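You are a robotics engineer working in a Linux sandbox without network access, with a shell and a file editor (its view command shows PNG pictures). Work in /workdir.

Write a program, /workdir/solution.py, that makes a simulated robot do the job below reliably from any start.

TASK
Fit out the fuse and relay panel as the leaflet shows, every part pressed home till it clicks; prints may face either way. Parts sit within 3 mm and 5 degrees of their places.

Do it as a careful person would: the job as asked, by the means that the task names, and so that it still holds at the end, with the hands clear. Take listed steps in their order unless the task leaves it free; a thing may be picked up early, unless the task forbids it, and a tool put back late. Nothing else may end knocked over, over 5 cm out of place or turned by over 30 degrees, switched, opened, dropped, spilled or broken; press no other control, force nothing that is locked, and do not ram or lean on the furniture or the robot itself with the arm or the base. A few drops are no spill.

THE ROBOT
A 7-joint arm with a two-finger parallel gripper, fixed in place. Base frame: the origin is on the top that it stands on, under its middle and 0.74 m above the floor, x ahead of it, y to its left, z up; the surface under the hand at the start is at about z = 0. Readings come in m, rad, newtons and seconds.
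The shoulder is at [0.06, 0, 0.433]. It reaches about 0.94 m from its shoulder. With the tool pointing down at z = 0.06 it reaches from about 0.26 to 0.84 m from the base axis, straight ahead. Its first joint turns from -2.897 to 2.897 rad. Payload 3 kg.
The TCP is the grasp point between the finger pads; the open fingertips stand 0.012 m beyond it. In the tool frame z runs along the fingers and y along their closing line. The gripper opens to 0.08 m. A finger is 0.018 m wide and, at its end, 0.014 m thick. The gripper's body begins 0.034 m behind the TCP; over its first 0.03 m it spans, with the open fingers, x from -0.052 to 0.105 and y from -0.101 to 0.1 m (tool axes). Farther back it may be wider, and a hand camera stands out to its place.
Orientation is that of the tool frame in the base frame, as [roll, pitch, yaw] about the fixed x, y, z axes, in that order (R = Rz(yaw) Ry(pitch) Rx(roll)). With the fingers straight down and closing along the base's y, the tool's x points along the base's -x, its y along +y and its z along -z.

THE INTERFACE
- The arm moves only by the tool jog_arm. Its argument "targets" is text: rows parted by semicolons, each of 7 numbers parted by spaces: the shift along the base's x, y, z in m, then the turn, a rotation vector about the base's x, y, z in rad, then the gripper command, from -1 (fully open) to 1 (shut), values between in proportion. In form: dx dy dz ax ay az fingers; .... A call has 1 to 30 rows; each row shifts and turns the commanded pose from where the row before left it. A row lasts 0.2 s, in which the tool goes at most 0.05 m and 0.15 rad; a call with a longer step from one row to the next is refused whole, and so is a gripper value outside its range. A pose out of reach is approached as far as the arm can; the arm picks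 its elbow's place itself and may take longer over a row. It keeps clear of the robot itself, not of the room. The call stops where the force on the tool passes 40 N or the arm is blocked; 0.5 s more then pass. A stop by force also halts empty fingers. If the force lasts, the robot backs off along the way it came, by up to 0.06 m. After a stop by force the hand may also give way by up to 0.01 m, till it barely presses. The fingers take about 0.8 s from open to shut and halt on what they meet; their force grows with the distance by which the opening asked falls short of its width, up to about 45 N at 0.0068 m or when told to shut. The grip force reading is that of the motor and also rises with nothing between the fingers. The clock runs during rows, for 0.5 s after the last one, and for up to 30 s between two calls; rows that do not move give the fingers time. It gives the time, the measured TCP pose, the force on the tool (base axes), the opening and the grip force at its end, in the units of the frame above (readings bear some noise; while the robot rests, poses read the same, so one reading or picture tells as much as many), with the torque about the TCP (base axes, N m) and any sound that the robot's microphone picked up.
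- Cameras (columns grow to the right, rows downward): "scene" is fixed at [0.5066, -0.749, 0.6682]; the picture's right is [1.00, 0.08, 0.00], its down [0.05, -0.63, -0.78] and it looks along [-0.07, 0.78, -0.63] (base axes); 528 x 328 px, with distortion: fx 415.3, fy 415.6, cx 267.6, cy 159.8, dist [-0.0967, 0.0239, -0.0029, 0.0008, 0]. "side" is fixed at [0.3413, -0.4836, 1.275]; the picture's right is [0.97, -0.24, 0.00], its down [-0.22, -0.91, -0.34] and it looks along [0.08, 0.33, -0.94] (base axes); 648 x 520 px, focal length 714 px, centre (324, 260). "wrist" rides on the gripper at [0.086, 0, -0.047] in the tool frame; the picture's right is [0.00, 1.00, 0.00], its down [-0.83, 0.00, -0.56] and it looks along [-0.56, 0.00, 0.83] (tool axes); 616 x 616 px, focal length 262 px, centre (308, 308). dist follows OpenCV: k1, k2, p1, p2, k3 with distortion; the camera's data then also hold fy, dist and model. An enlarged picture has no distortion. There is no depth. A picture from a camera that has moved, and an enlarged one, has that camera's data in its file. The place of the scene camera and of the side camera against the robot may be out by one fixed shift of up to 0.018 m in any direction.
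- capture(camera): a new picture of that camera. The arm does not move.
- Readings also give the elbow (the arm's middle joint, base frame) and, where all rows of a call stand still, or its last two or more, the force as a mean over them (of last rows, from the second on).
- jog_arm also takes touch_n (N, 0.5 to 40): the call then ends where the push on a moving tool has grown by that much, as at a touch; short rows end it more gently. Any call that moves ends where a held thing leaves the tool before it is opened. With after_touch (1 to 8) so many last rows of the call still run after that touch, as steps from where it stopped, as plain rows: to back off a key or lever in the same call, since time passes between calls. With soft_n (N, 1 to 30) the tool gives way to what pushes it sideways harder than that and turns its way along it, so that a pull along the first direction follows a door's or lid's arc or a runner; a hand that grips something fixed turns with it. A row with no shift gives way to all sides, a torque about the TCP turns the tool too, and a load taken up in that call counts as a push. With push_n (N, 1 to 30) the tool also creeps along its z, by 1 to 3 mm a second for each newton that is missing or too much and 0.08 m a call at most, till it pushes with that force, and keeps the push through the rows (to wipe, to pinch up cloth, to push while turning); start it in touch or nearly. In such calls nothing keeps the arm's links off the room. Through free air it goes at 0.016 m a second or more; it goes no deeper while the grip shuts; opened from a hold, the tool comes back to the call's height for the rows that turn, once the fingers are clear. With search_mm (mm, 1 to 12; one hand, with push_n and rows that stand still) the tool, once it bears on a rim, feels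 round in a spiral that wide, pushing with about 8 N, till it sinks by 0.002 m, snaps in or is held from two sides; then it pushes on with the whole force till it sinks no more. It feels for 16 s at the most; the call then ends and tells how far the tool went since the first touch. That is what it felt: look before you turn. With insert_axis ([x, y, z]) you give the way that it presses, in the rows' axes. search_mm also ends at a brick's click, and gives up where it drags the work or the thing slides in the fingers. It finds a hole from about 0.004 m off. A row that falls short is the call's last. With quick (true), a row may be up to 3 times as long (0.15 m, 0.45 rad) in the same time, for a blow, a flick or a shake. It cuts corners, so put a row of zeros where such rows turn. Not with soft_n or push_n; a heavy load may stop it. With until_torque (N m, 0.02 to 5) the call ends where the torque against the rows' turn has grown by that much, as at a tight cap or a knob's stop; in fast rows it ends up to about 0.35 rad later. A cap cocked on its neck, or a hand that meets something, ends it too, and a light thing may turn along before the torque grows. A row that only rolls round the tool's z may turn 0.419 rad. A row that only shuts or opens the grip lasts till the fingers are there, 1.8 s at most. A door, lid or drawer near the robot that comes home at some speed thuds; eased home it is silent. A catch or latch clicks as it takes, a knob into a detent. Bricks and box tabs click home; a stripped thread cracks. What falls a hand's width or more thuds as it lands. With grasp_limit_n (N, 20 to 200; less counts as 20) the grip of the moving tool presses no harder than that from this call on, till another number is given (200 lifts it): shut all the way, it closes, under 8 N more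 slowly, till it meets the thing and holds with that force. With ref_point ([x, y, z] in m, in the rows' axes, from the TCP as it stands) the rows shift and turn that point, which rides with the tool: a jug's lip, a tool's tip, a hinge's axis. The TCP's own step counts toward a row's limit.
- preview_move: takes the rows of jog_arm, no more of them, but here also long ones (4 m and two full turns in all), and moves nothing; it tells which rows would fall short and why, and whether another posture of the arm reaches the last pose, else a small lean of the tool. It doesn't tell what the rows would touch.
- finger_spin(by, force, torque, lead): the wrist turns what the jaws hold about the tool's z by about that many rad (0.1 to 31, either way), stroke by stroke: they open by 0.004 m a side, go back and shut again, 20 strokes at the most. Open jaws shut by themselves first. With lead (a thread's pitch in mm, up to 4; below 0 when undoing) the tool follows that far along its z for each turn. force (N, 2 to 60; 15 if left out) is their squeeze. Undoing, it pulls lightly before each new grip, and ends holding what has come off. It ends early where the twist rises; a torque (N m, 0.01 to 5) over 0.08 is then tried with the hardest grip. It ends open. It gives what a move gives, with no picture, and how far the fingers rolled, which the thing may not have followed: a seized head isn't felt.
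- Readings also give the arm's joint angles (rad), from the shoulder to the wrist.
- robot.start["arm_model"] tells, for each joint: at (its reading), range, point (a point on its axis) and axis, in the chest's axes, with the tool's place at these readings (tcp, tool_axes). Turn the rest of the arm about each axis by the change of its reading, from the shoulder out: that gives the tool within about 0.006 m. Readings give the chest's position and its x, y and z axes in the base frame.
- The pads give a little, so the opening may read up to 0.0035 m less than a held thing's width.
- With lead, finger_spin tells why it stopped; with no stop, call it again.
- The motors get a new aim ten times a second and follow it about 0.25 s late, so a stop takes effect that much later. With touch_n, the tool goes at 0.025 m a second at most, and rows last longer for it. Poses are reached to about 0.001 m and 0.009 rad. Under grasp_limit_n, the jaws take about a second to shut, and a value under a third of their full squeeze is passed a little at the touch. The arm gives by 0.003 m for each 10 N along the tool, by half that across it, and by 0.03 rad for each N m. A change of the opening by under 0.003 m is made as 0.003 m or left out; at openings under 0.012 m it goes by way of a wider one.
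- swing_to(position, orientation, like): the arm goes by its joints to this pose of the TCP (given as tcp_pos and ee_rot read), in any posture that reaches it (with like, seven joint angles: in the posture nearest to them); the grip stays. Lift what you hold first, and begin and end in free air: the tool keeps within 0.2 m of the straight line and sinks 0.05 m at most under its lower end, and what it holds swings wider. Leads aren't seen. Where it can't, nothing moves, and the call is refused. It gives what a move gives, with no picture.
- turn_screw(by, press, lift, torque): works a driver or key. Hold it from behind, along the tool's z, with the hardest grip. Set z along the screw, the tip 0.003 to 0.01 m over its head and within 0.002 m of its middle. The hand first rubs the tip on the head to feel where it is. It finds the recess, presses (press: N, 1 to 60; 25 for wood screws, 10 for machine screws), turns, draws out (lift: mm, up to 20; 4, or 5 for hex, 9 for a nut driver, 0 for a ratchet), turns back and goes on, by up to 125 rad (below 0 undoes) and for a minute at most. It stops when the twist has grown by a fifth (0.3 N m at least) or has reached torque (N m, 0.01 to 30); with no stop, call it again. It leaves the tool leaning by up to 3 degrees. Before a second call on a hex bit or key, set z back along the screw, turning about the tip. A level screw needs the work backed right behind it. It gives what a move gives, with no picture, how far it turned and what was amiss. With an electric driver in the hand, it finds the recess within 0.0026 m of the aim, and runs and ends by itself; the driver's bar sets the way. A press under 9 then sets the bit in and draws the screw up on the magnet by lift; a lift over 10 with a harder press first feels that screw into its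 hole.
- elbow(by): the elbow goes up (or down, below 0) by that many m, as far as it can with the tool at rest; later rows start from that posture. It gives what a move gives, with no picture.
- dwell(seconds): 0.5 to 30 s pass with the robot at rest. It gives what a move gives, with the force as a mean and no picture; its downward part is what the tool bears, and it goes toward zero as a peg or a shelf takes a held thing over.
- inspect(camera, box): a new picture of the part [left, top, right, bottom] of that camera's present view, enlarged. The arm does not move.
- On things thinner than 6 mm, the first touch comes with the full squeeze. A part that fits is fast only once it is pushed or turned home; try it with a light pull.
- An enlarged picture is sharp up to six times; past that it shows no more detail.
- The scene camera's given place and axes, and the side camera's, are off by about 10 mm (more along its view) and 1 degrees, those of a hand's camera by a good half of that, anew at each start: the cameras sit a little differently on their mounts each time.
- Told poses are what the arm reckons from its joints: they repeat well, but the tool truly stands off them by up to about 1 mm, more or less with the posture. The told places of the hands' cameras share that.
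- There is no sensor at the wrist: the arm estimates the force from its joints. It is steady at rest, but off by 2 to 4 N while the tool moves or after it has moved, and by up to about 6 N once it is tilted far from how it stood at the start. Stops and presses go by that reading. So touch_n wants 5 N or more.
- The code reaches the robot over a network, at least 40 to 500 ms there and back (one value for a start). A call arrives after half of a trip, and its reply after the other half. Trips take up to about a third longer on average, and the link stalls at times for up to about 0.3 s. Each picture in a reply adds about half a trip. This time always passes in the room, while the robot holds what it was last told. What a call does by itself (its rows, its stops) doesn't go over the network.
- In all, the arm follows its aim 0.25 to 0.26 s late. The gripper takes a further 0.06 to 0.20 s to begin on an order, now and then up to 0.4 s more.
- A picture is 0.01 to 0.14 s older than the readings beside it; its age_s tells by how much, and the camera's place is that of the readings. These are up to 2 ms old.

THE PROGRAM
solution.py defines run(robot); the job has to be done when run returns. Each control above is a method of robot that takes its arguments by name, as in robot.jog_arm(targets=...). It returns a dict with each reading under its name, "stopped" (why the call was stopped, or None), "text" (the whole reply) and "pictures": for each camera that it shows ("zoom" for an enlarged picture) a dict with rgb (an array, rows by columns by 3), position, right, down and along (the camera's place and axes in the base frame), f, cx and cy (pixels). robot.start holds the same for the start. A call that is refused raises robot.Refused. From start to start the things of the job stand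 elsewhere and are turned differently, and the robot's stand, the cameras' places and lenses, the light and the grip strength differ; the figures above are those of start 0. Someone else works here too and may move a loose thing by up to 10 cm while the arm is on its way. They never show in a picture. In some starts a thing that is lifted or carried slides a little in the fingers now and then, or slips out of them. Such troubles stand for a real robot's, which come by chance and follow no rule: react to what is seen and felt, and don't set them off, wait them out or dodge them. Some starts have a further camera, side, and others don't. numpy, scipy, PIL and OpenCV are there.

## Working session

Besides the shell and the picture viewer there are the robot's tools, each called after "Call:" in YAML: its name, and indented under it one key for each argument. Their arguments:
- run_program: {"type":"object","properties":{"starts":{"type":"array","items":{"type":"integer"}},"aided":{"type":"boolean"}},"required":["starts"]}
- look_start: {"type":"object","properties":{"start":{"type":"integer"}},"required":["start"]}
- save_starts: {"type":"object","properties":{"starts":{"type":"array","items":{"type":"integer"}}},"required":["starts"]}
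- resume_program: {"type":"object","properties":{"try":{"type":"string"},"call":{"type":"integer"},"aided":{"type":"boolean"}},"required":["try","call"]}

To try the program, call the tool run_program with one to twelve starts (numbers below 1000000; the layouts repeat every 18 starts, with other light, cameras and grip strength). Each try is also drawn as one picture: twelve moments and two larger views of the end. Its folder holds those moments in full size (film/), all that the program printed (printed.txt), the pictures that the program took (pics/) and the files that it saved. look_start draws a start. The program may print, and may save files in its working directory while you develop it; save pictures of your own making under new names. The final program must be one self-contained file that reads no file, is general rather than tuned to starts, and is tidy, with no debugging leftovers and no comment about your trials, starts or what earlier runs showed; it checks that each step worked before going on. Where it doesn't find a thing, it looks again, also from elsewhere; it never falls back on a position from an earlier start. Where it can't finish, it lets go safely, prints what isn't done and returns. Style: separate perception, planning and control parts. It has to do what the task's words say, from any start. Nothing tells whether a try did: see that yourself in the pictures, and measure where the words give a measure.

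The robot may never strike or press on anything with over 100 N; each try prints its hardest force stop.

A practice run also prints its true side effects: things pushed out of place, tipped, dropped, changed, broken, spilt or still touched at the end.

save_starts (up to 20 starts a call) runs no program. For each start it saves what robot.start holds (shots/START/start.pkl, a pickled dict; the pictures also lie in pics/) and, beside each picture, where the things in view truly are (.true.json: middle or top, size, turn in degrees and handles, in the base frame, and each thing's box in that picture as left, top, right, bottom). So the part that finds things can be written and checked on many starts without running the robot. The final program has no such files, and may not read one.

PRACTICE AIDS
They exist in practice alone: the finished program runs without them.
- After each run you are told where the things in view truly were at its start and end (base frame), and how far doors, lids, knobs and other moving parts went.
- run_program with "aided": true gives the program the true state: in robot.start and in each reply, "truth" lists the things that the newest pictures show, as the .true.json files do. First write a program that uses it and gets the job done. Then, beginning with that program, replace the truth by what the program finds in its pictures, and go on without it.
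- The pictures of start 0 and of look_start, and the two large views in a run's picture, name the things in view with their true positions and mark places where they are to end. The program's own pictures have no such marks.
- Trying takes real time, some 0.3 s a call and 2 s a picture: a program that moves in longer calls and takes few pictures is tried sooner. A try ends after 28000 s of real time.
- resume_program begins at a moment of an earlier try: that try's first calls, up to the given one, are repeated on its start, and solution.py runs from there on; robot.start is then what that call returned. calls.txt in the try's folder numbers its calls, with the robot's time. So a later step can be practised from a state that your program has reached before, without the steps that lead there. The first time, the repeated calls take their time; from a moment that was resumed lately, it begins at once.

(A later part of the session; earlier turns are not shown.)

View /workdir/pics/m_side0.png

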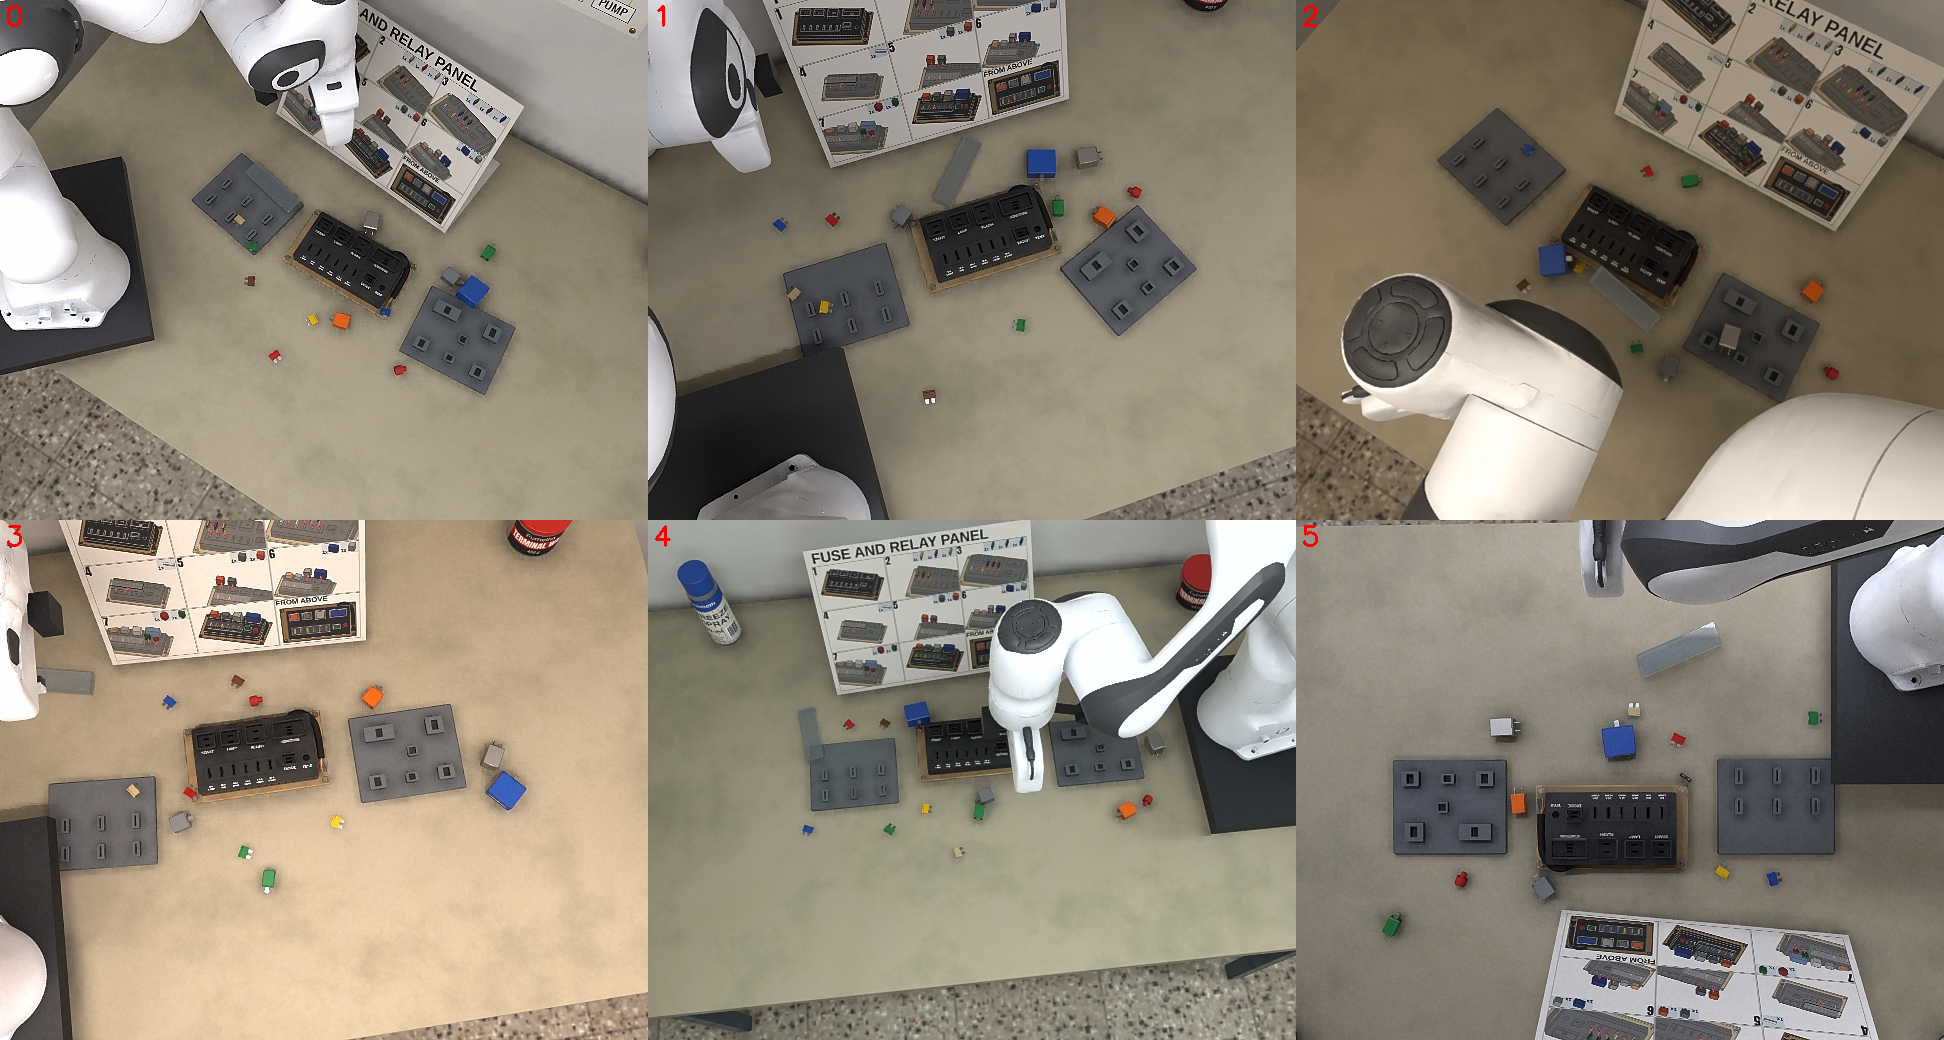

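View /workdir/pics/m_side1.png

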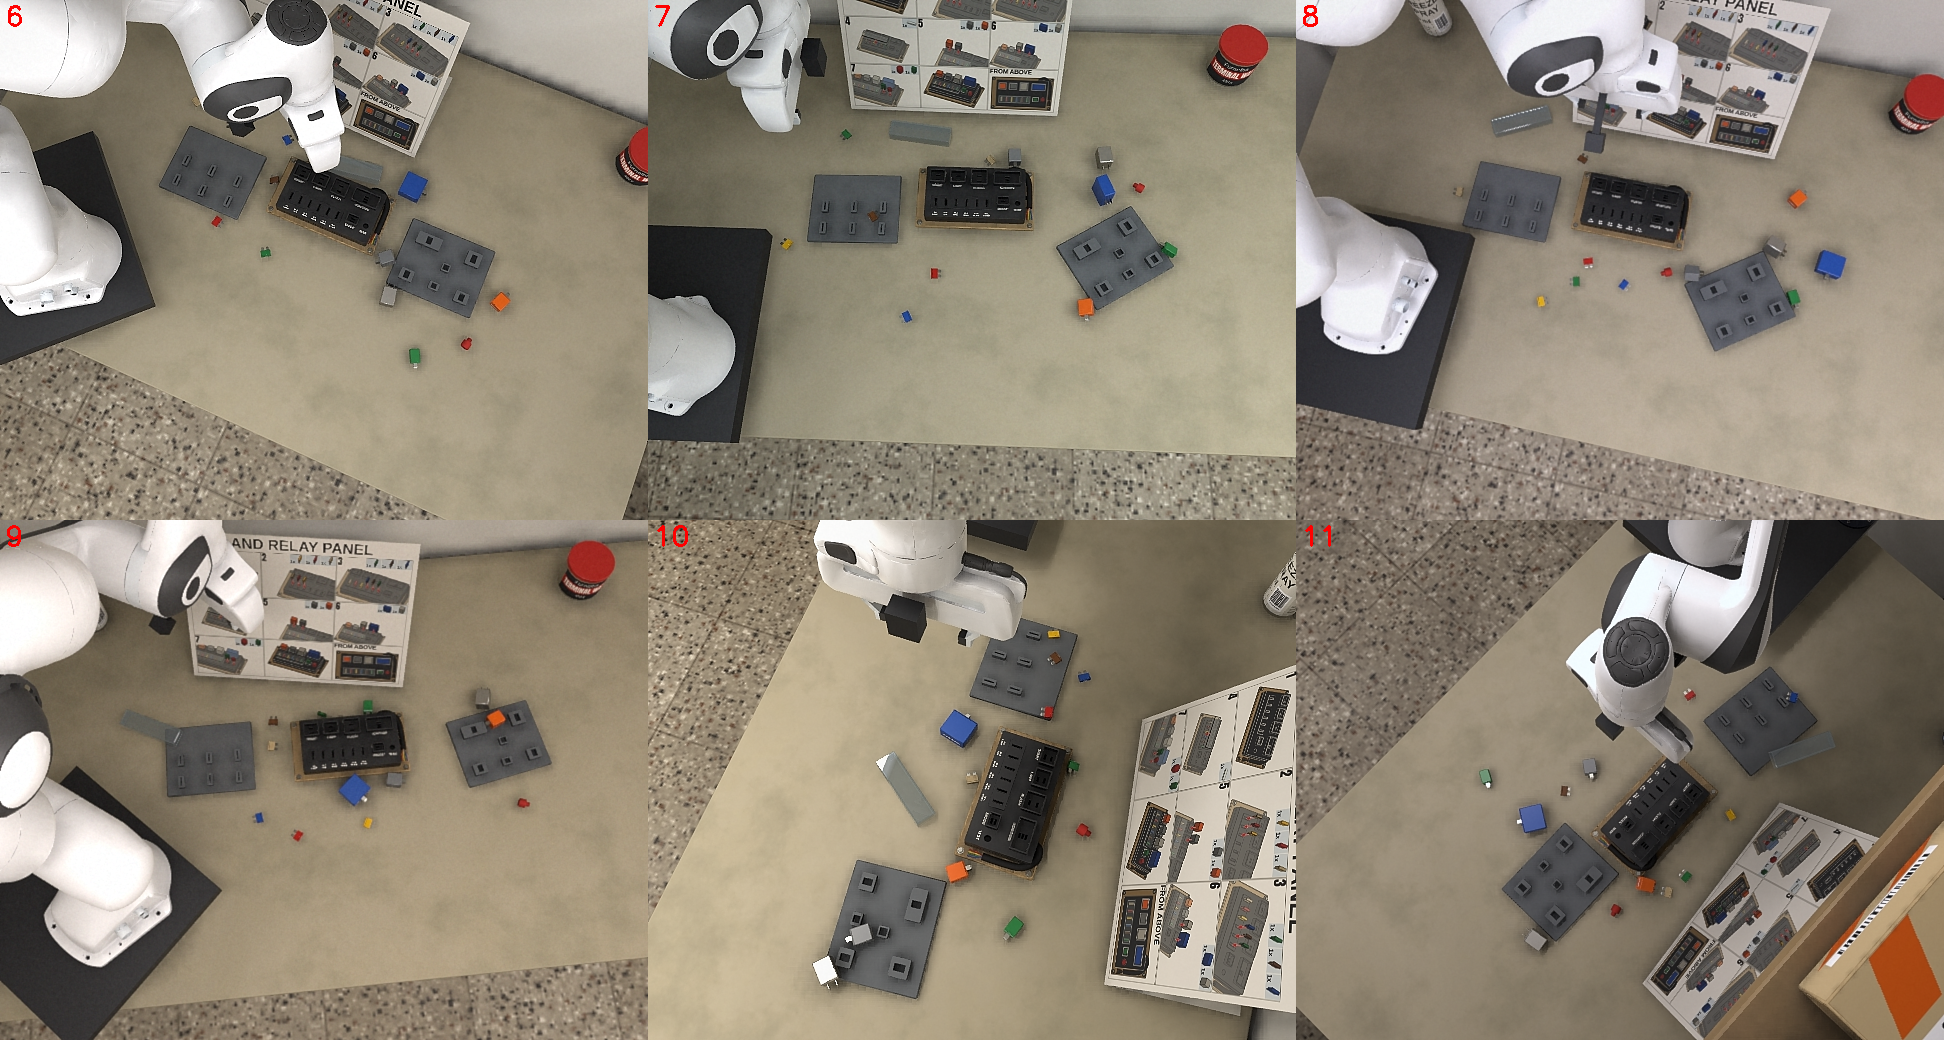

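View /workdir/pics/m_side2.png

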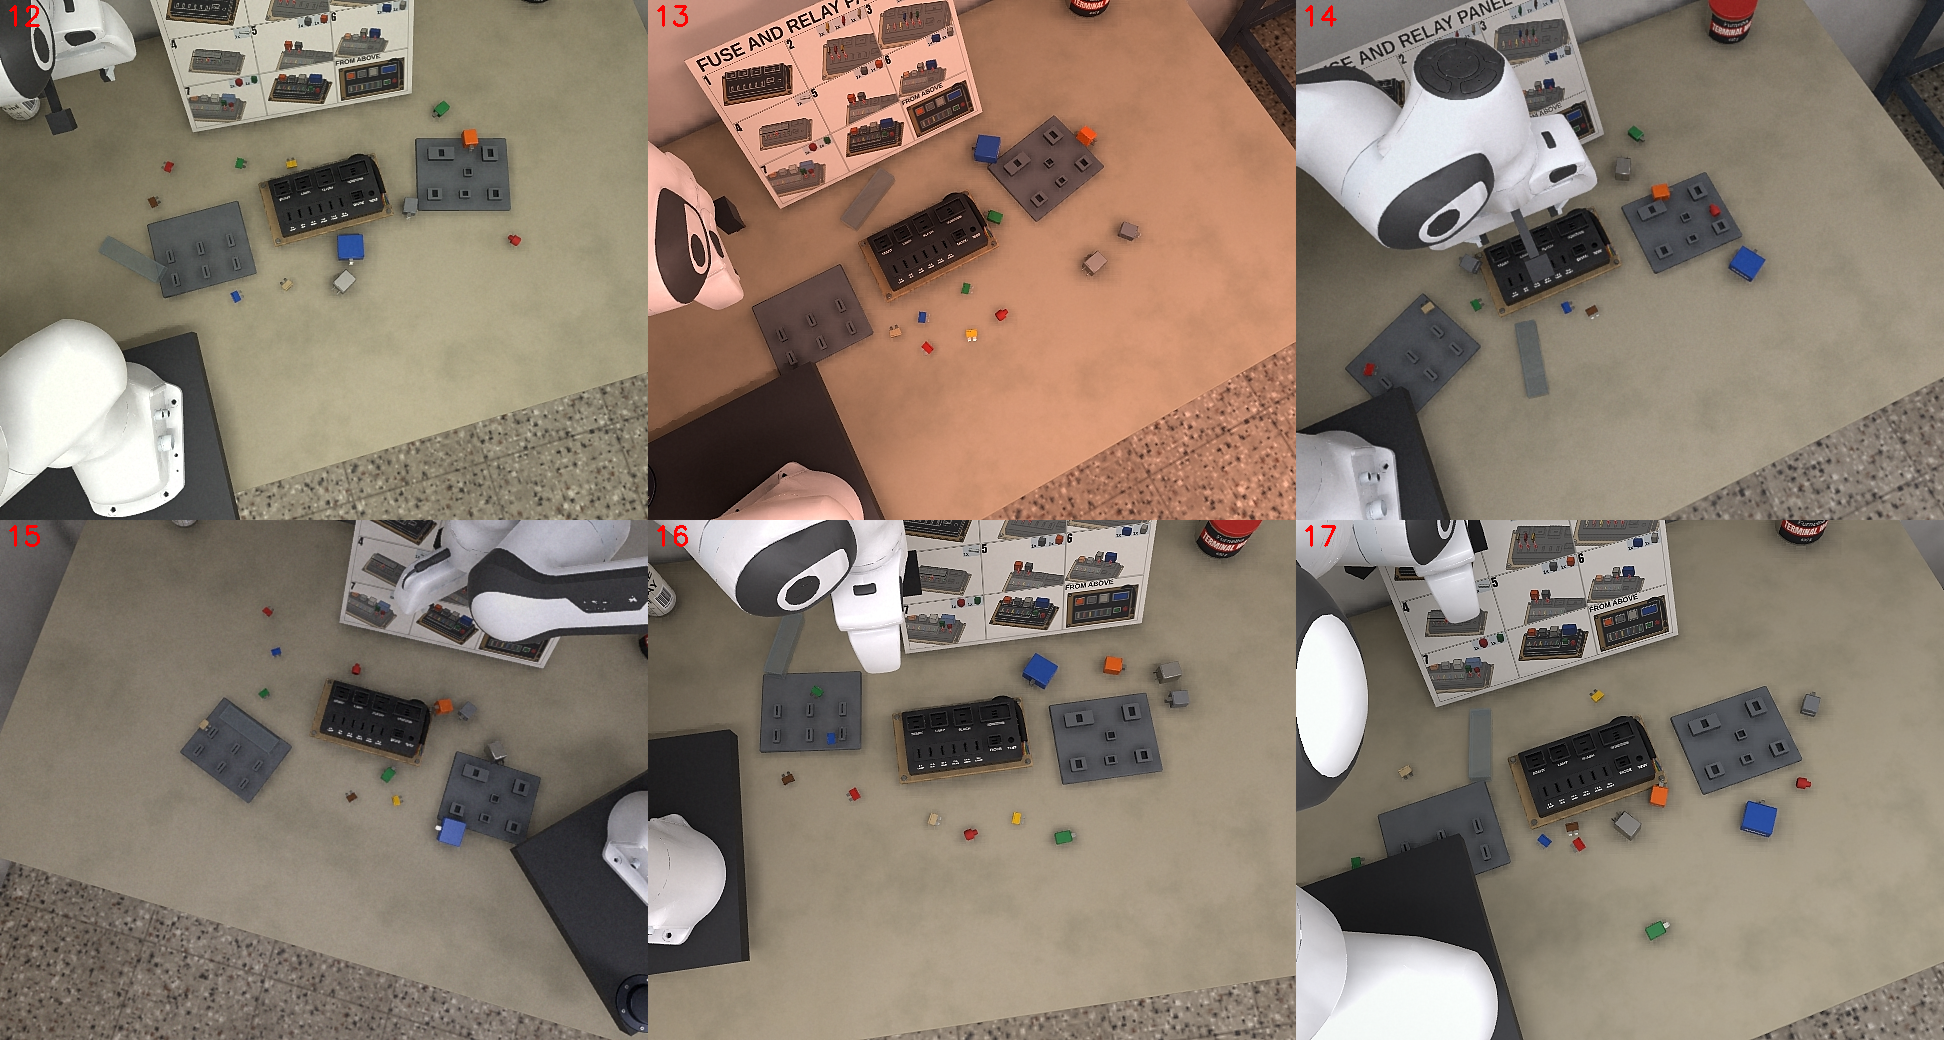

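```bash
cd /workdir; cat > /tmp/all.py <<'E'
import json,glob,numpy as np,pickle
for s in range(18):
    T={}
    for f in glob.glob(f'shots/{s}/pics/*.true.json'):
        for t in json.load(open(f))['things']: T[t['name']]=t
    d=pickle.load(open(f'shots/{s}/start.pkl','rb'))
    print('--',s,d['tcp_pos'],d['ee_rot'],list(d['pictures']))
    for n,t in sorted(T.items()):
        r=np.hypot(*t['centre'][:2])
        odd = (r<0.3 or r>0.78) or (t['tilt'] not in (87,90,0)) or t['size'][0]>0.13
        if odd: print('   ',n,t['centre'],'r=%.2f'%r,t['yaw'],t['tilt'],t['foot_top_z'])
E
python3 /tmp/all.py
```

```text
-- 0 [0.5098, 0.1393, 0.2627] [3.141, 0.0, -3.142] ['scene', 'wrist', 'side']
    diode block [0.779, -0.089, 0.007] r=0.78 -49.0 90 [0.0, 0.013]
    fuse parts board [0.354, 0.116, 0.009] r=0.37 -56.0 0 [0.0, 0.017]
    ignition unit [0.719, -0.157, 0.015] r=0.74 36.0 88 [0.0, 0.031]
    lamp relay [0.694, -0.126, 0.01] r=0.71 -146.0 91 [0.0, 0.021]
    leaflet [0.654, 0.191, 0.133] r=0.68 -52.0 0 [0.0, 0.265]
-- 1 [0.1429, 0.508, 0.254] [3.141, 0.0, -3.142] ['scene', 'wrist', 'side']
    fuse parts board [0.16, 0.3, 0.009] r=0.34 0.0 0 [0.0, 0.017]
    leaflet [0.403, 0.617, 0.133] r=0.74 0.0 0 [0.0, 0.265]
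    seven and a half amp fuse [0.242, 0.116, 0.002] r=0.27 -99.0 87 [-0.001, 0.006]
    starter relay [0.59, 0.304, 0.012] r=0.66 34.0 72 [-0.003, 0.027]
-- 2 [0.3411, 0.3615, 0.3275] [-3.14, 0.0, -3.138] ['scene', 'wrist', 'side']
    fifteen amp fuse [0.756, 0.279, 0.01] r=0.81 37.0 87 [0.007, 0.014]
    fuse cover [0.463, 0.185, 0.015] r=0.50 35.0 10 [0.0, 0.03]
    ignition unit [0.55, 0.273, 0.016] r=0.61 172.0 95 [0.0, 0.032]
    test port bung [0.277, -0.091, 0.009] r=0.29 41.0 90 [0.0, 0.017]
-- 3 [0.2458, 0.3605, 0.3578] [3.14, 0.0, 3.142] ['scene', 'wrist', 'side']
    flasher unit [0.825, 0.224, 0.013] r=0.85 -121.0 90 [0.0, 0.026]
    fuse parts board [0.196, 0.209, 0.009] r=0.29 -4.0 0 [0.0, 0.017]
    ignition unit [0.837, 0.167, 0.011] r=0.85 -48.0 90 [0.0, 0.022]
    leaflet [0.451, 0.555, 0.133] r=0.72 -3.0 0 [0.0, 0.265]
-- 4 [0.4989, 0.13, 0.3527] [-3.141, 0.0, -3.142] ['scene', 'wrist', 'side']
    fifteen amp fuse [0.883, 0.108, 0.002] r=0.89 67.0 87 [-0.001, 0.006]
    flasher unit [0.193, 0.007, 0.013] r=0.19 -77.0 90 [0.0, 0.026]
    fuse cover [0.87, -0.088, 0.016] r=0.87 -80.0 6 [0.0, 0.032]
    ignition unit [0.655, -0.109, 0.016] r=0.66 8.0 102 [0.0, 0.032]
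    relay parts board [0.31, 0.0, 0.01] r=0.31 -180.0 0 [0.0, 0.019]
    ten amp fuse [0.797, -0.11, 0.002] r=0.80 39.0 87 [-0.001, 0.006]
    test port bung [0.231, 0.119, 0.009] r=0.26 50.0 90 [0.0, 0.017]
-- 5 [0.437, -0.0631, 0.3531] [-3.141, 0.0, 3.141] ['scene', 'wrist', 'side']
    diode block [0.776, 0.423, 0.007] r=0.88 153.0 90 [0.0, 0.013]
    seven and a half amp fuse [0.341, 0.207, 0.01] r=0.40 -125.0 180 [0.0, 0.019]
    thirty amp fuse [0.152, 0.121, 0.002] r=0.19 180.0 87 [-0.001, 0.006]
-- 6 [0.4847, -0.0025, 0.3167] [-3.142, 0.0, -3.14] ['scene', 'wrist', 'side']
    fuse cover [0.578, 0.004, 0.015] r=0.58 144.0 10 [0.0, 0.03]
    fuse parts board [0.325, 0.099, 0.009] r=0.34 -45.0 0 [0.0, 0.017]
    lamp relay [0.569, -0.188, 0.013] r=0.60 83.0 79 [-0.002, 0.028]
    leaflet [0.632, 0.201, 0.133] r=0.66 -47.0 0 [0.0, 0.265]
    relay parts board [0.665, -0.24, 0.01] r=0.71 -45.0 0 [0.0, 0.019]
    seven and a half amp fuse [0.432, 0.042, 0.006] r=0.43 142.0 82 [-0.002, 0.014]
    starter relay [0.744, -0.341, 0.01] r=0.82 -68.0 90 [0.0, 0.02]
-- 7 [0.2453, 0.3516, 0.3127] [-3.142, 0.0, -3.141] ['scene', 'wrist', 'side']
    diode block [0.858, 0.237, 0.013] r=0.89 66.0 102 [0.0, 0.025]
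    flasher unit [0.75, 0.419, 0.013] r=0.86 97.0 90 [0.0, 0.026]
    fuse parts board [0.271, 0.302, 0.009] r=0.41 1.0 0 [0.0, 0.017]
    ignition unit [0.744, 0.343, 0.023] r=0.82 -98.0 90 [0.0, 0.046]
    leaflet [0.451, 0.618, 0.133] r=0.77 0.0 0 [0.0, 0.265]
    test port bung [0.814, 0.364, 0.009] r=0.89 -122.0 90 [-0.003, 0.02]
    twenty amp fuse [0.148, 0.227, 0.002] r=0.27 147.0 87 [-0.001, 0.006]
-- 8 [0.345, -0.349, 0.2871] [-3.14, 0.0, -3.138] ['scene', 'wrist', 'side']
    five amp fuse [0.248, -0.046, 0.002] r=0.25 94.0 87 [-0.001, 0.006]
    fuse parts board [0.25, -0.16, 0.009] r=0.30 -90.0 0 [0.0, 0.017]
    ignition unit [0.244, -0.794, 0.011] r=0.83 80.0 90 [0.0, 0.022]
    leaflet [0.54, -0.449, 0.133] r=0.70 -90.0 0 [0.0, 0.265]
    relay parts board [0.145, -0.637, 0.01] r=0.65 -55.0 0 [0.0, 0.019]
    starter relay [0.371, -0.718, 0.01] r=0.81 -127.0 90 [0.0, 0.02]
    twenty amp fuse [0.067, -0.267, 0.002] r=0.28 -65.0 87 [-0.001, 0.006]
-- 9 [0.4676, 0.131, 0.328] [-3.14, 0.002, -3.141] ['scene', 'wrist', 'side']
    diode block [0.598, -0.1, 0.01] r=0.61 128.0 100 [0.0, 0.019]
    flasher unit [0.762, -0.262, 0.017] r=0.81 119.0 90 [0.0, 0.033]
    fuse cover [0.296, 0.201, 0.016] r=0.36 107.0 5 [0.0, 0.031]
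    fuse parts board [0.324, 0.073, 0.009] r=0.33 -45.0 0 [0.0, 0.017]
    ignition unit [0.45, -0.189, 0.015] r=0.49 176.0 84 [-0.001, 0.03]
    leaflet [0.636, 0.103, 0.133] r=0.64 -54.0 0 [0.0, 0.265]
    starter relay [0.732, -0.307, 0.018] r=0.79 69.0 90 [0.008, 0.028]
    thirty amp fuse [0.533, -0.036, 0.01] r=0.53 21.0 180 [0.0, 0.019]
-- 10 [0.5029, 0.1848, 0.3523] [-3.141, -0.002, 3.14] ['scene', 'wrist', 'side']
    diode block [0.74, 0.384, 0.007] r=0.83 -111.0 90 [0.0, 0.013]
    flasher unit [0.882, 0.161, 0.021] r=0.90 -36.0 90 [0.008, 0.034]
    fuse parts board [0.318, 0.272, 0.009] r=0.42 0.0 0 [0.0, 0.017]
    lamp relay [0.82, 0.181, 0.018] r=0.84 -142.0 90 [0.008, 0.028]
    thirty amp fuse [0.47, 0.4, 0.006] r=0.62 88.0 86 [-0.001, 0.014]
-- 11 [0.4561, 0.1659, 0.3488] [-3.142, 0.0, 3.14] ['scene', 'wrist', 'side']
    flasher unit [0.818, 0.274, 0.013] r=0.86 119.0 90 [0.0, 0.026]
    fuse cover [0.224, 0.403, 0.015] r=0.46 153.0 8 [0.0, 0.03]
    fuse parts board [0.232, 0.309, 0.009] r=0.39 -8.0 0 [0.0, 0.017]
    relay parts board [0.712, 0.238, 0.01] r=0.75 0.0 0 [0.0, 0.019]
    starter relay [0.607, 0.361, 0.012] r=0.71 28.0 67 [-0.004, 0.029]
-- 12 [0.488, -0.0893, 0.3067] [-3.14, 0.002, -3.14] ['scene', 'wrist', 'side']
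    diode block [0.44, -0.654, 0.007] r=0.79 27.0 90 [0.0, 0.013]
    fifteen amp fuse [0.2, -0.202, 0.002] r=0.28 -78.0 87 [-0.001, 0.006]
    fuse cover [0.31, -0.04, 0.015] r=0.31 -134.0 5 [0.0, 0.03]
    fuse parts board [0.3, -0.16, 0.009] r=0.34 -90.0 0 [0.0, 0.017]
    leaflet [0.601, -0.412, 0.133] r=0.73 -95.0 0 [0.0, 0.265]
-- 13 [0.1291, 0.3785, 0.2662] [3.142, 0.0, 3.141] ['scene', 'wrist', 'side']
    fuse parts board [0.16, 0.3, 0.009] r=0.34 0.0 0 [0.0, 0.017]
    ignition unit [0.576, 0.445, 0.015] r=0.73 51.0 83 [-0.001, 0.031]
    leaflet [0.399, 0.614, 0.133] r=0.73 1.0 0 [0.0, 0.265]
    starter relay [0.758, 0.376, 0.014] r=0.85 -159.0 90 [0.0, 0.028]
-- 14 [0.2107, -0.3702, 0.317] [-3.141, 0.0, -3.141] ['scene', 'wrist', 'side']
    diode block [0.442, -0.645, 0.007] r=0.78 112.0 90 [0.0, 0.013]
    fuse parts board [0.214, -0.137, 0.009] r=0.25 -66.0 0 [0.0, 0.017]
    lamp relay [0.327, -0.275, 0.014] r=0.43 -53.0 79 [-0.002, 0.03]
    leaflet [0.553, -0.374, 0.133] r=0.67 -86.0 0 [0.0, 0.265]
    relay parts board [0.25, -0.64, 0.01] r=0.69 -90.0 0 [0.0, 0.019]
    ten amp fuse [0.221, -0.071, 0.01] r=0.23 -123.0 87 [0.007, 0.014]
-- 15 [0.5316, 0.164, 0.3111] [-3.142, 0.0, 3.142] ['scene', 'wrist', 'side']
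    fifteen amp fuse [0.7, 0.394, 0.002] r=0.80 169.0 87 [-0.001, 0.006]
    five amp fuse [0.632, 0.588, 0.01] r=0.86 -161.0 87 [0.007, 0.014]
    flasher unit [0.306, 0.124, 0.018] r=0.33 -47.0 100 [0.0, 0.037]
    leaflet [0.624, 0.032, 0.133] r=0.62 -133.0 0 [0.0, 0.265]
    relay parts board [0.24, 0.176, 0.01] r=0.30 -137.0 0 [0.0, 0.019]
    starter relay [0.439, 0.166, 0.015] r=0.47 -16.0 109 [0.0, 0.031]
    ten amp fuse [0.789, 0.365, 0.002] r=0.87 -70.0 87 [-0.001, 0.006]
    thirty amp fuse [0.634, 0.455, 0.002] r=0.78 -170.0 87 [-0.001, 0.006]
-- 16 [0.4175, 0.2477, 0.3492] [-3.141, 0.0, 3.142] ['scene', 'wrist', 'side']
    flasher unit [0.864, 0.247, 0.013] r=0.90 6.0 90 [0.0, 0.026]
    fuse cover [0.218, 0.391, 0.015] r=0.45 69.0 4 [0.0, 0.029]
    fuse parts board [0.252, 0.266, 0.009] r=0.37 -6.0 0 [0.0, 0.017]
    lamp relay [0.872, 0.199, 0.01] r=0.89 87.0 90 [0.0, 0.02]
    leaflet [0.634, 0.445, 0.133] r=0.77 0.0 0 [0.0, 0.265]
    seven and a half amp fuse [0.203, 0.155, 0.002] r=0.26 110.0 87 [-0.001, 0.006]
    starter relay [0.781, 0.273, 0.01] r=0.83 -107.0 90 [0.0, 0.02]
-- 17 [0.2512, 0.4742, 0.2918] [-3.141, 0.0, 3.142] ['scene', 'wrist', 'side']
    fuse cover [0.206, 0.375, 0.014] r=0.43 74.0 4 [0.0, 0.029]
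    fuse parts board [0.11, 0.25, 0.009] r=0.27 0.0 0 [0.0, 0.017]
    leaflet [0.368, 0.56, 0.133] r=0.67 -1.0 0 [0.0, 0.265]
    starter relay [0.441, 0.202, 0.012] r=0.49 -32.0 96 [0.0, 0.024]
    thirty amp fuse [-0.019, 0.257, 0.002] r=0.26 -8.0 87 [-0.001, 0.006]
```

```bash
cd /workdir; mkdir -p dev; cat > dev/explib.py <<'E'
import numpy as np, pickle, cv2
from scipy.spatial.transform import Rotation as Rot
def R_of(r): return Rot.from_euler('xyz', r).as_matrix()
def Rz(a): return Rot.from_euler('z',a).as_matrix()
def Ry(a): return Rot.from_euler('y',a).as_matrix()
def Rx(a): return Rot.from_euler('x',a).as_matrix()
DOWN=np.diag([-1.,1,-1])
CAM_P=np.array([0.086,0,-0.047]); CAM_R=np.array([[0,1,0],[-0.8267,0,-0.5627],[-0.5627,0,0.8267]]).T
def cam_pose(pos,along,down):
    along=np.array(along,float);along/=np.linalg.norm(along)
    down=np.array(down,float);down-=along*(down@along);down/=np.linalg.norm(down)
    C=np.stack([np.cross(down,along),down,along],1)
    R=C@CAM_R.T
    return np.array(pos)-R@CAM_P,R
def swing(robot,p,R,**k):
    r=robot.swing_to(position=[float(x) for x in p],orientation=[float(x) for x in Rot.from_matrix(R).as_euler('xyz')],**k)
    print(r['text']); return r
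def save(name,r):
    pickle.dump(r,open(name+'.pkl','wb'))
E
cat dev/explib.py > solution.py; cat >> solution.py <<'E'
def run(robot):
    print([m for m in dir(robot) if not m.startswith('_')])
    print(robot.start.get('truth'))
    r=robot.inspect(camera='side',box=[280,0,530,240]); print(r['text'], list(r), {k:{a:(b if a!='rgb' else b.shape) for a,b in v.items()} for k,v in r['pictures'].items()})
    r=robot.inspect(camera='side',box=[280,200,430,330]); 
    # leaflet view
    n=Rz(np.radians(-52))@np.array([0,1,0])
    L=np.array([0.654,0.191,0.133])
    a=n*np.cos(0.7)+np.array([0,0,-np.sin(0.7)])
    p,R=cam_pose(L-a*0.30,a,[0,0,1]) 
    print(p,R)
    R=Rz(np.radians(38))@DOWN
    p=np.array([0.50,0.07,0.30])
    r=swing(robot,p,R)
    r=robot.capture(camera='wrist'); print(r['text'])
    r=robot.jog_arm(targets='0 0 0.02 0 0 0 -1'); print(r['text'], list(r['pictures']))
    for b in ([100,300,516,616],):
        r=robot.inspect(camera='wrist',box=b); print({k:{a:(b if a!='rgb' else b.shape) for a,b in v.items()} for k,v in r['pictures'].items()})
    r=robot.inspect(camera='scene',box=[270,0,460,190])
    r=robot.inspect(camera='side',box=[300,10,420,130])
    r=robot.inspect(camera='side',box=[400,60,520,180])
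    r=robot.inspect(camera='side',box=[360,130,480,240])
    r=robot.inspect(camera='side',box=[270,80,390,200])
E
```

```text
(no output)
```

Call:
run_program:
  starts: [0]
  aided: true

```text
start 0: the program ran to its end; ended at 9 s after 11 calls; force stops 0; side effects: none; picture: runs/003_start0/film.png
truly, at the start (base frame, m): five amp fuse middle [0.329, 0.08, 0.01], turned -148.0 degrees; ten amp fuse middle [0.342, -0.192, 0.002], turned -68.0 degrees; twenty amp fuse middle [0.421, -0.141, 0.002], turned -166.0 degrees; fifteen amp fuse middle [0.556, -0.157, 0.01], turned 66.0 degrees; seven and a half amp fuse middle [0.325, -0.041, 0.002], turned 162.0 degrees; thirty amp fuse middle [0.346, 0.025, 0.01], turned 56.0 degrees; starter relay middle [0.469, -0.155, 0.01], turned 57.0 degrees; lamp relay middle [0.694, -0.126, 0.01], turned -146.0 degrees; flasher unit middle [0.574, 0.013, 0.013], turned 63.0 degrees; ignition unit middle [0.719, -0.157, 0.015], turned 36.0 degrees; diode block middle [0.779, -0.089, 0.007], turned -49.0 degrees; test port bung middle [0.554, -0.268, 0.009], turned 1.0 degrees; fuse cover middle [0.406, 0.129, 0.018], turned 121.0 degrees; leaflet middle [0.654, 0.191, 0.133], turned -52.0 degrees; fuse parts board middle [0.354, 0.116, 0.009], turned -56.0 degrees; freeze spray can middle [0.396, 0.537, 0.103], turned -37.0 degrees
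truly, at the end (base frame, m): five amp fuse middle [0.329, 0.08, 0.01], turned -148.0 degrees; ten amp fuse middle [0.342, -0.192, 0.002], turned -68.0 degrees; twenty amp fuse middle [0.421, -0.141, 0.002], turned -166.0 degrees; fifteen amp fuse middle [0.556, -0.157, 0.01], turned 66.0 degrees; seven and a half amp fuse middle [0.325, -0.041, 0.002], turned 162.0 degrees; thirty amp fuse middle [0.346, 0.025, 0.01], turned 56.0 degrees; starter relay middle [0.469, -0.155, 0.01], turned 57.0 degrees; lamp relay middle [0.694, -0.126, 0.01], turned -146.0 degrees; flasher unit middle [0.574, 0.013, 0.013], turned 63.0 degrees; ignition unit middle [0.719, -0.157, 0.015], turned 36.0 degrees; diode block middle [0.779, -0.089, 0.007], turned -49.0 degrees; test port bung middle [0.554, -0.268, 0.009], turned 1.0 degrees; fuse cover middle [0.406, 0.129, 0.018], turned 121.0 degrees; leaflet middle [0.654, 0.191, 0.133], turned -52.0 degrees; fuse parts board middle [0.354, 0.116, 0.009], turned -56.0 degrees
centre': [0.779, -0.089, 0.007], 'size': [0.018, 0.013, 0.035], 'yaw': -49.0, 'tilt': 90, 'foot_top_z': [0.0, 0.013]}, {'name': 'test port bung', 'centre': [0.554, -0.268, 0.009], 'size': [0.017, 0.017, 0.021], 'yaw': 1.0, 'tilt': 90, 'foot_top_z': [0.0, 0.017]}, {'name': 'fuse cover', 'centre': [0.406, 0.129, 0.018], 'size': [0.121, 0.033, 0.02], 'yaw': 121.0, 'tilt': 0, 'foot_top_z': [0.008, 0.029]}, {'name': 'leaflet', 'centre': [0.654, 0.191, 0.133], 'size': [0.42, 0.193, 0.265], 'yaw': -52.0, 'tilt': 0, 'foot_top_z': [0.0, 0.265]}, {'name': 'fuse parts board', 'centre': [0.354, 0.116, 0.009], 'size': [0.17, 0.14, 0.017], 'yaw': -56.0, 'tilt': 0, 'foot_top_z': [0.0, 0.017]}, {'name': 'freeze spray can', 'centre': [0.396, 0.537, 0.103], 'size': [0.062, 0.062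, 0.205], 'yaw': -37.0, 'tilt': 0, 'foot_top_z': [0.0, 0.205]}]
2.17 times; it has an f, cx and cy of its own ['stopped', 'text', '2.17 times; it has an f, cx and cy of its own', 'truth', 'pictures'] {'zoom': {'position': array([ 0.3413, -0.4836,  1.275 ]), 'right': array([ 0.9711, -0.2386,  0.    ]), 'down': array([-0.2245, -0.9139, -0.3383]), 'along': array([ 0.0807,  0.3285, -0.941 ]), 'f': 1547.7, 'cx': 148.5, 'cy': 563.3, 'age_s': 0.108, 'rgb': (520, 648, 3)}}
[0.54843924 0.1085269  0.30420885] [[-7.58816106e-01 -6.15661475e-01  2.12600371e-01]
 [-5.92852117e-01  7.88010754e-01  1.66101614e-01]
 [-2.69793744e-01 -2.77555756e-17 -9.62951461e-01]]
t: 3.4
tcp_pos: [0.4999, 0.0702, 0.3002]
ee_rot: [3.141, 0.002, -2.475]
ft_force: [1.2, -1.0, 0.7]
ft_torque: [0.17, 0.21, 0.06]
grip_width: 0.08
finger_force: 0.1
joint angles: [0.222, -0.093, -0.065, 2.56, -0.007, 0.674, -0.503]
elbow: [0.1119, 0.006, 0.7548]
chest position: [-0.0, -0.0, 0.4333]
chest axes: [[1.0, 0.0, 0.0], [0.0, 1.0, 0.0], [0.0, 0.0, 1.0]]
taken
t: 5.1
tcp_pos: [0.4997, 0.0703, 0.3196]
ee_rot: [3.141, 0.002, -2.477]
ft_force: [-0.3, -2.6, -1.3]
ft_torque: [0.44, -0.06, -0.11]
grip_width: 0.08
finger_force: 0.1
joint angles: [0.22, -0.136, -0.063, 2.546, -0.012, 0.73, -0.497]
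elbow: [0.0991, 0.0029, 0.7571]
joints allow a turn about the tool's z of: [2.618, -3.142]
chest position: [-0.0, -0.0, 0.4333]
chest axes: [[1.0, 0.0, 0.0], [0.0, 1.0, 0.0], [0.0, 0.0, 1.0]] []
{'zoom': {'position': array([0.4319, 0.0175, 0.3669]), 'right': array([-6.171e-01,  7.870e-01, -3.000e-04]), 'down': array([0.6498, 0.5098, 0.5637]), 'along': array([ 0.4437,  0.3477, -0.826 ]), 'f': 388.0, 'cx': 308.0, 'cy': 159.9, 'age_s': 0.135, 'rgb': (616, 616, 3)}}
```

```bash
cd /workdir; ls -R runs/003_start0; cat runs/003_start0/calls.txt; head -c 600 runs/003_start0/printed.txt
```

```text
runs/003_start0:
calls.txt
film
film.png
pics
printed.txt
solution.py

runs/003_start0/film:
00_0s.png
01_0s.png
02_0s.png
03_5s.png
04_5s.png
05_5s.png
06_5s.png
07_5s.png
08_5s.png
09_9s.png
10_9s.png
11_9s.png

runs/003_start0/pics:
000_scene.json
000_scene.png
000_side.json
000_side.png
000_wrist.json
000_wrist.png
001_zoom.json
001_zoom.png
002_zoom.json
002_zoom.png
004_wrist.json
004_wrist.png
007_zoom.json
007_zoom.png
008_zoom.json
008_zoom.png
009_zoom.json
009_zoom.png
010_zoom.json
010_zoom.png
011_zoom.json
011_zoom.png
012_zoom.json
012_zoom.png
1 0.2 s inspect
2 0.9 s inspect
3 3.4 s swing_to
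4 3.7 s capture
5 5.1 s jog_arm
6 5.5 s inspect
7 6.2 s inspect
8 6.7 s inspect
9 7.3 s inspect
10 8.0 s inspect
11 8.5 s inspect
['Refused', 'start']
[{'name': 'five amp fuse', 'centre': [0.329, 0.08, 0.01], 'size': [0.005, 0.019, 0.019], 'yaw': -148.0, 'tilt': 87, 'foot_top_z': [0.007, 0.014]}, {'name': 'ten amp fuse', 'centre': [0.342, -0.192, 0.002], 'size': [0.005, 0.019, 0.019], 'yaw': -68.0, 'tilt': 87, 'foot_top_z': [-0.001, 0.006]}, {'name': 'twenty amp fuse', 'centre': [0.421, -0.141, 0.002], 'size': [0.005, 0.019, 0.019], 'yaw': -166.0, 'tilt': 87, 'foot_top_z': [-0.001, 0.006]}, {'name': 'fifteen amp fuse', 'centre': [0.556, -0.157, 0.01], 'size': [0.005, 0.019, 0.019], 'yaw': 66.0, 'tilt': 87, 'foot_top_z': 
```

View /workdir/runs/003_start0/film.png

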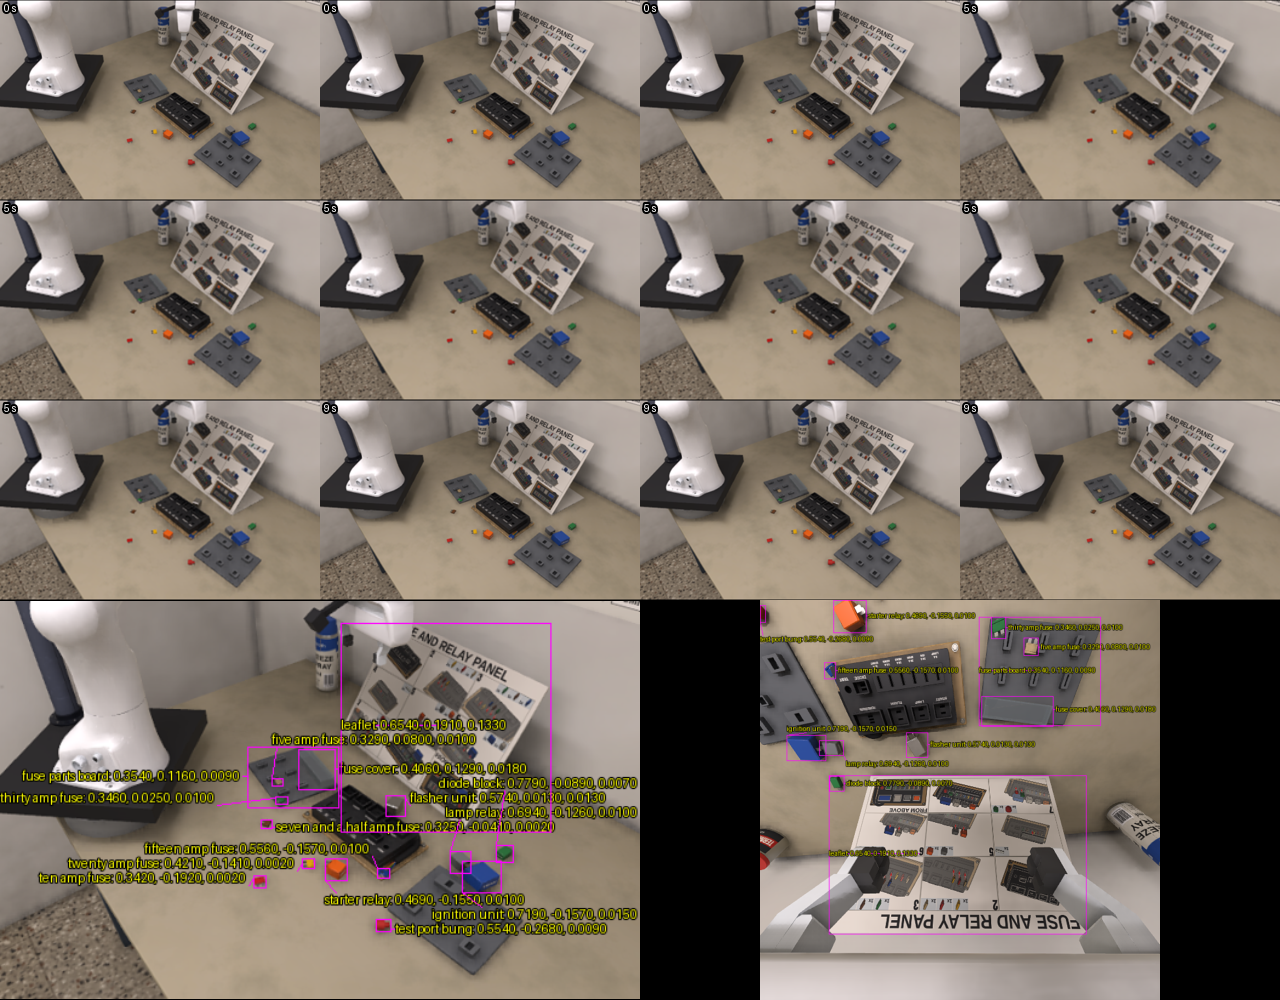

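```bash
cd /workdir; python3 -c "
import cv2,numpy as np
P='runs/003_start0/pics/'
a=[cv2.imread(P+f) for f in ('001_zoom.png','002_zoom.png','009_zoom.png','010_zoom.png','011_zoom.png','012_zoom.png')]
cv2.imwrite('pics/a.png',np.vstack([np.hstack(a[:3]),np.hstack(a[3:])]))
a=[cv2.imread(P+f)[::-1,::-1] for f in ('004_wrist.png','007_zoom.png')]
cv2.imwrite('pics/b.png',cv2.resize(np.hstack(a),None,fx=1.5,fy=1.5,interpolation=cv2.INTER_CUBIC))
"
```

```text
(no output)
```

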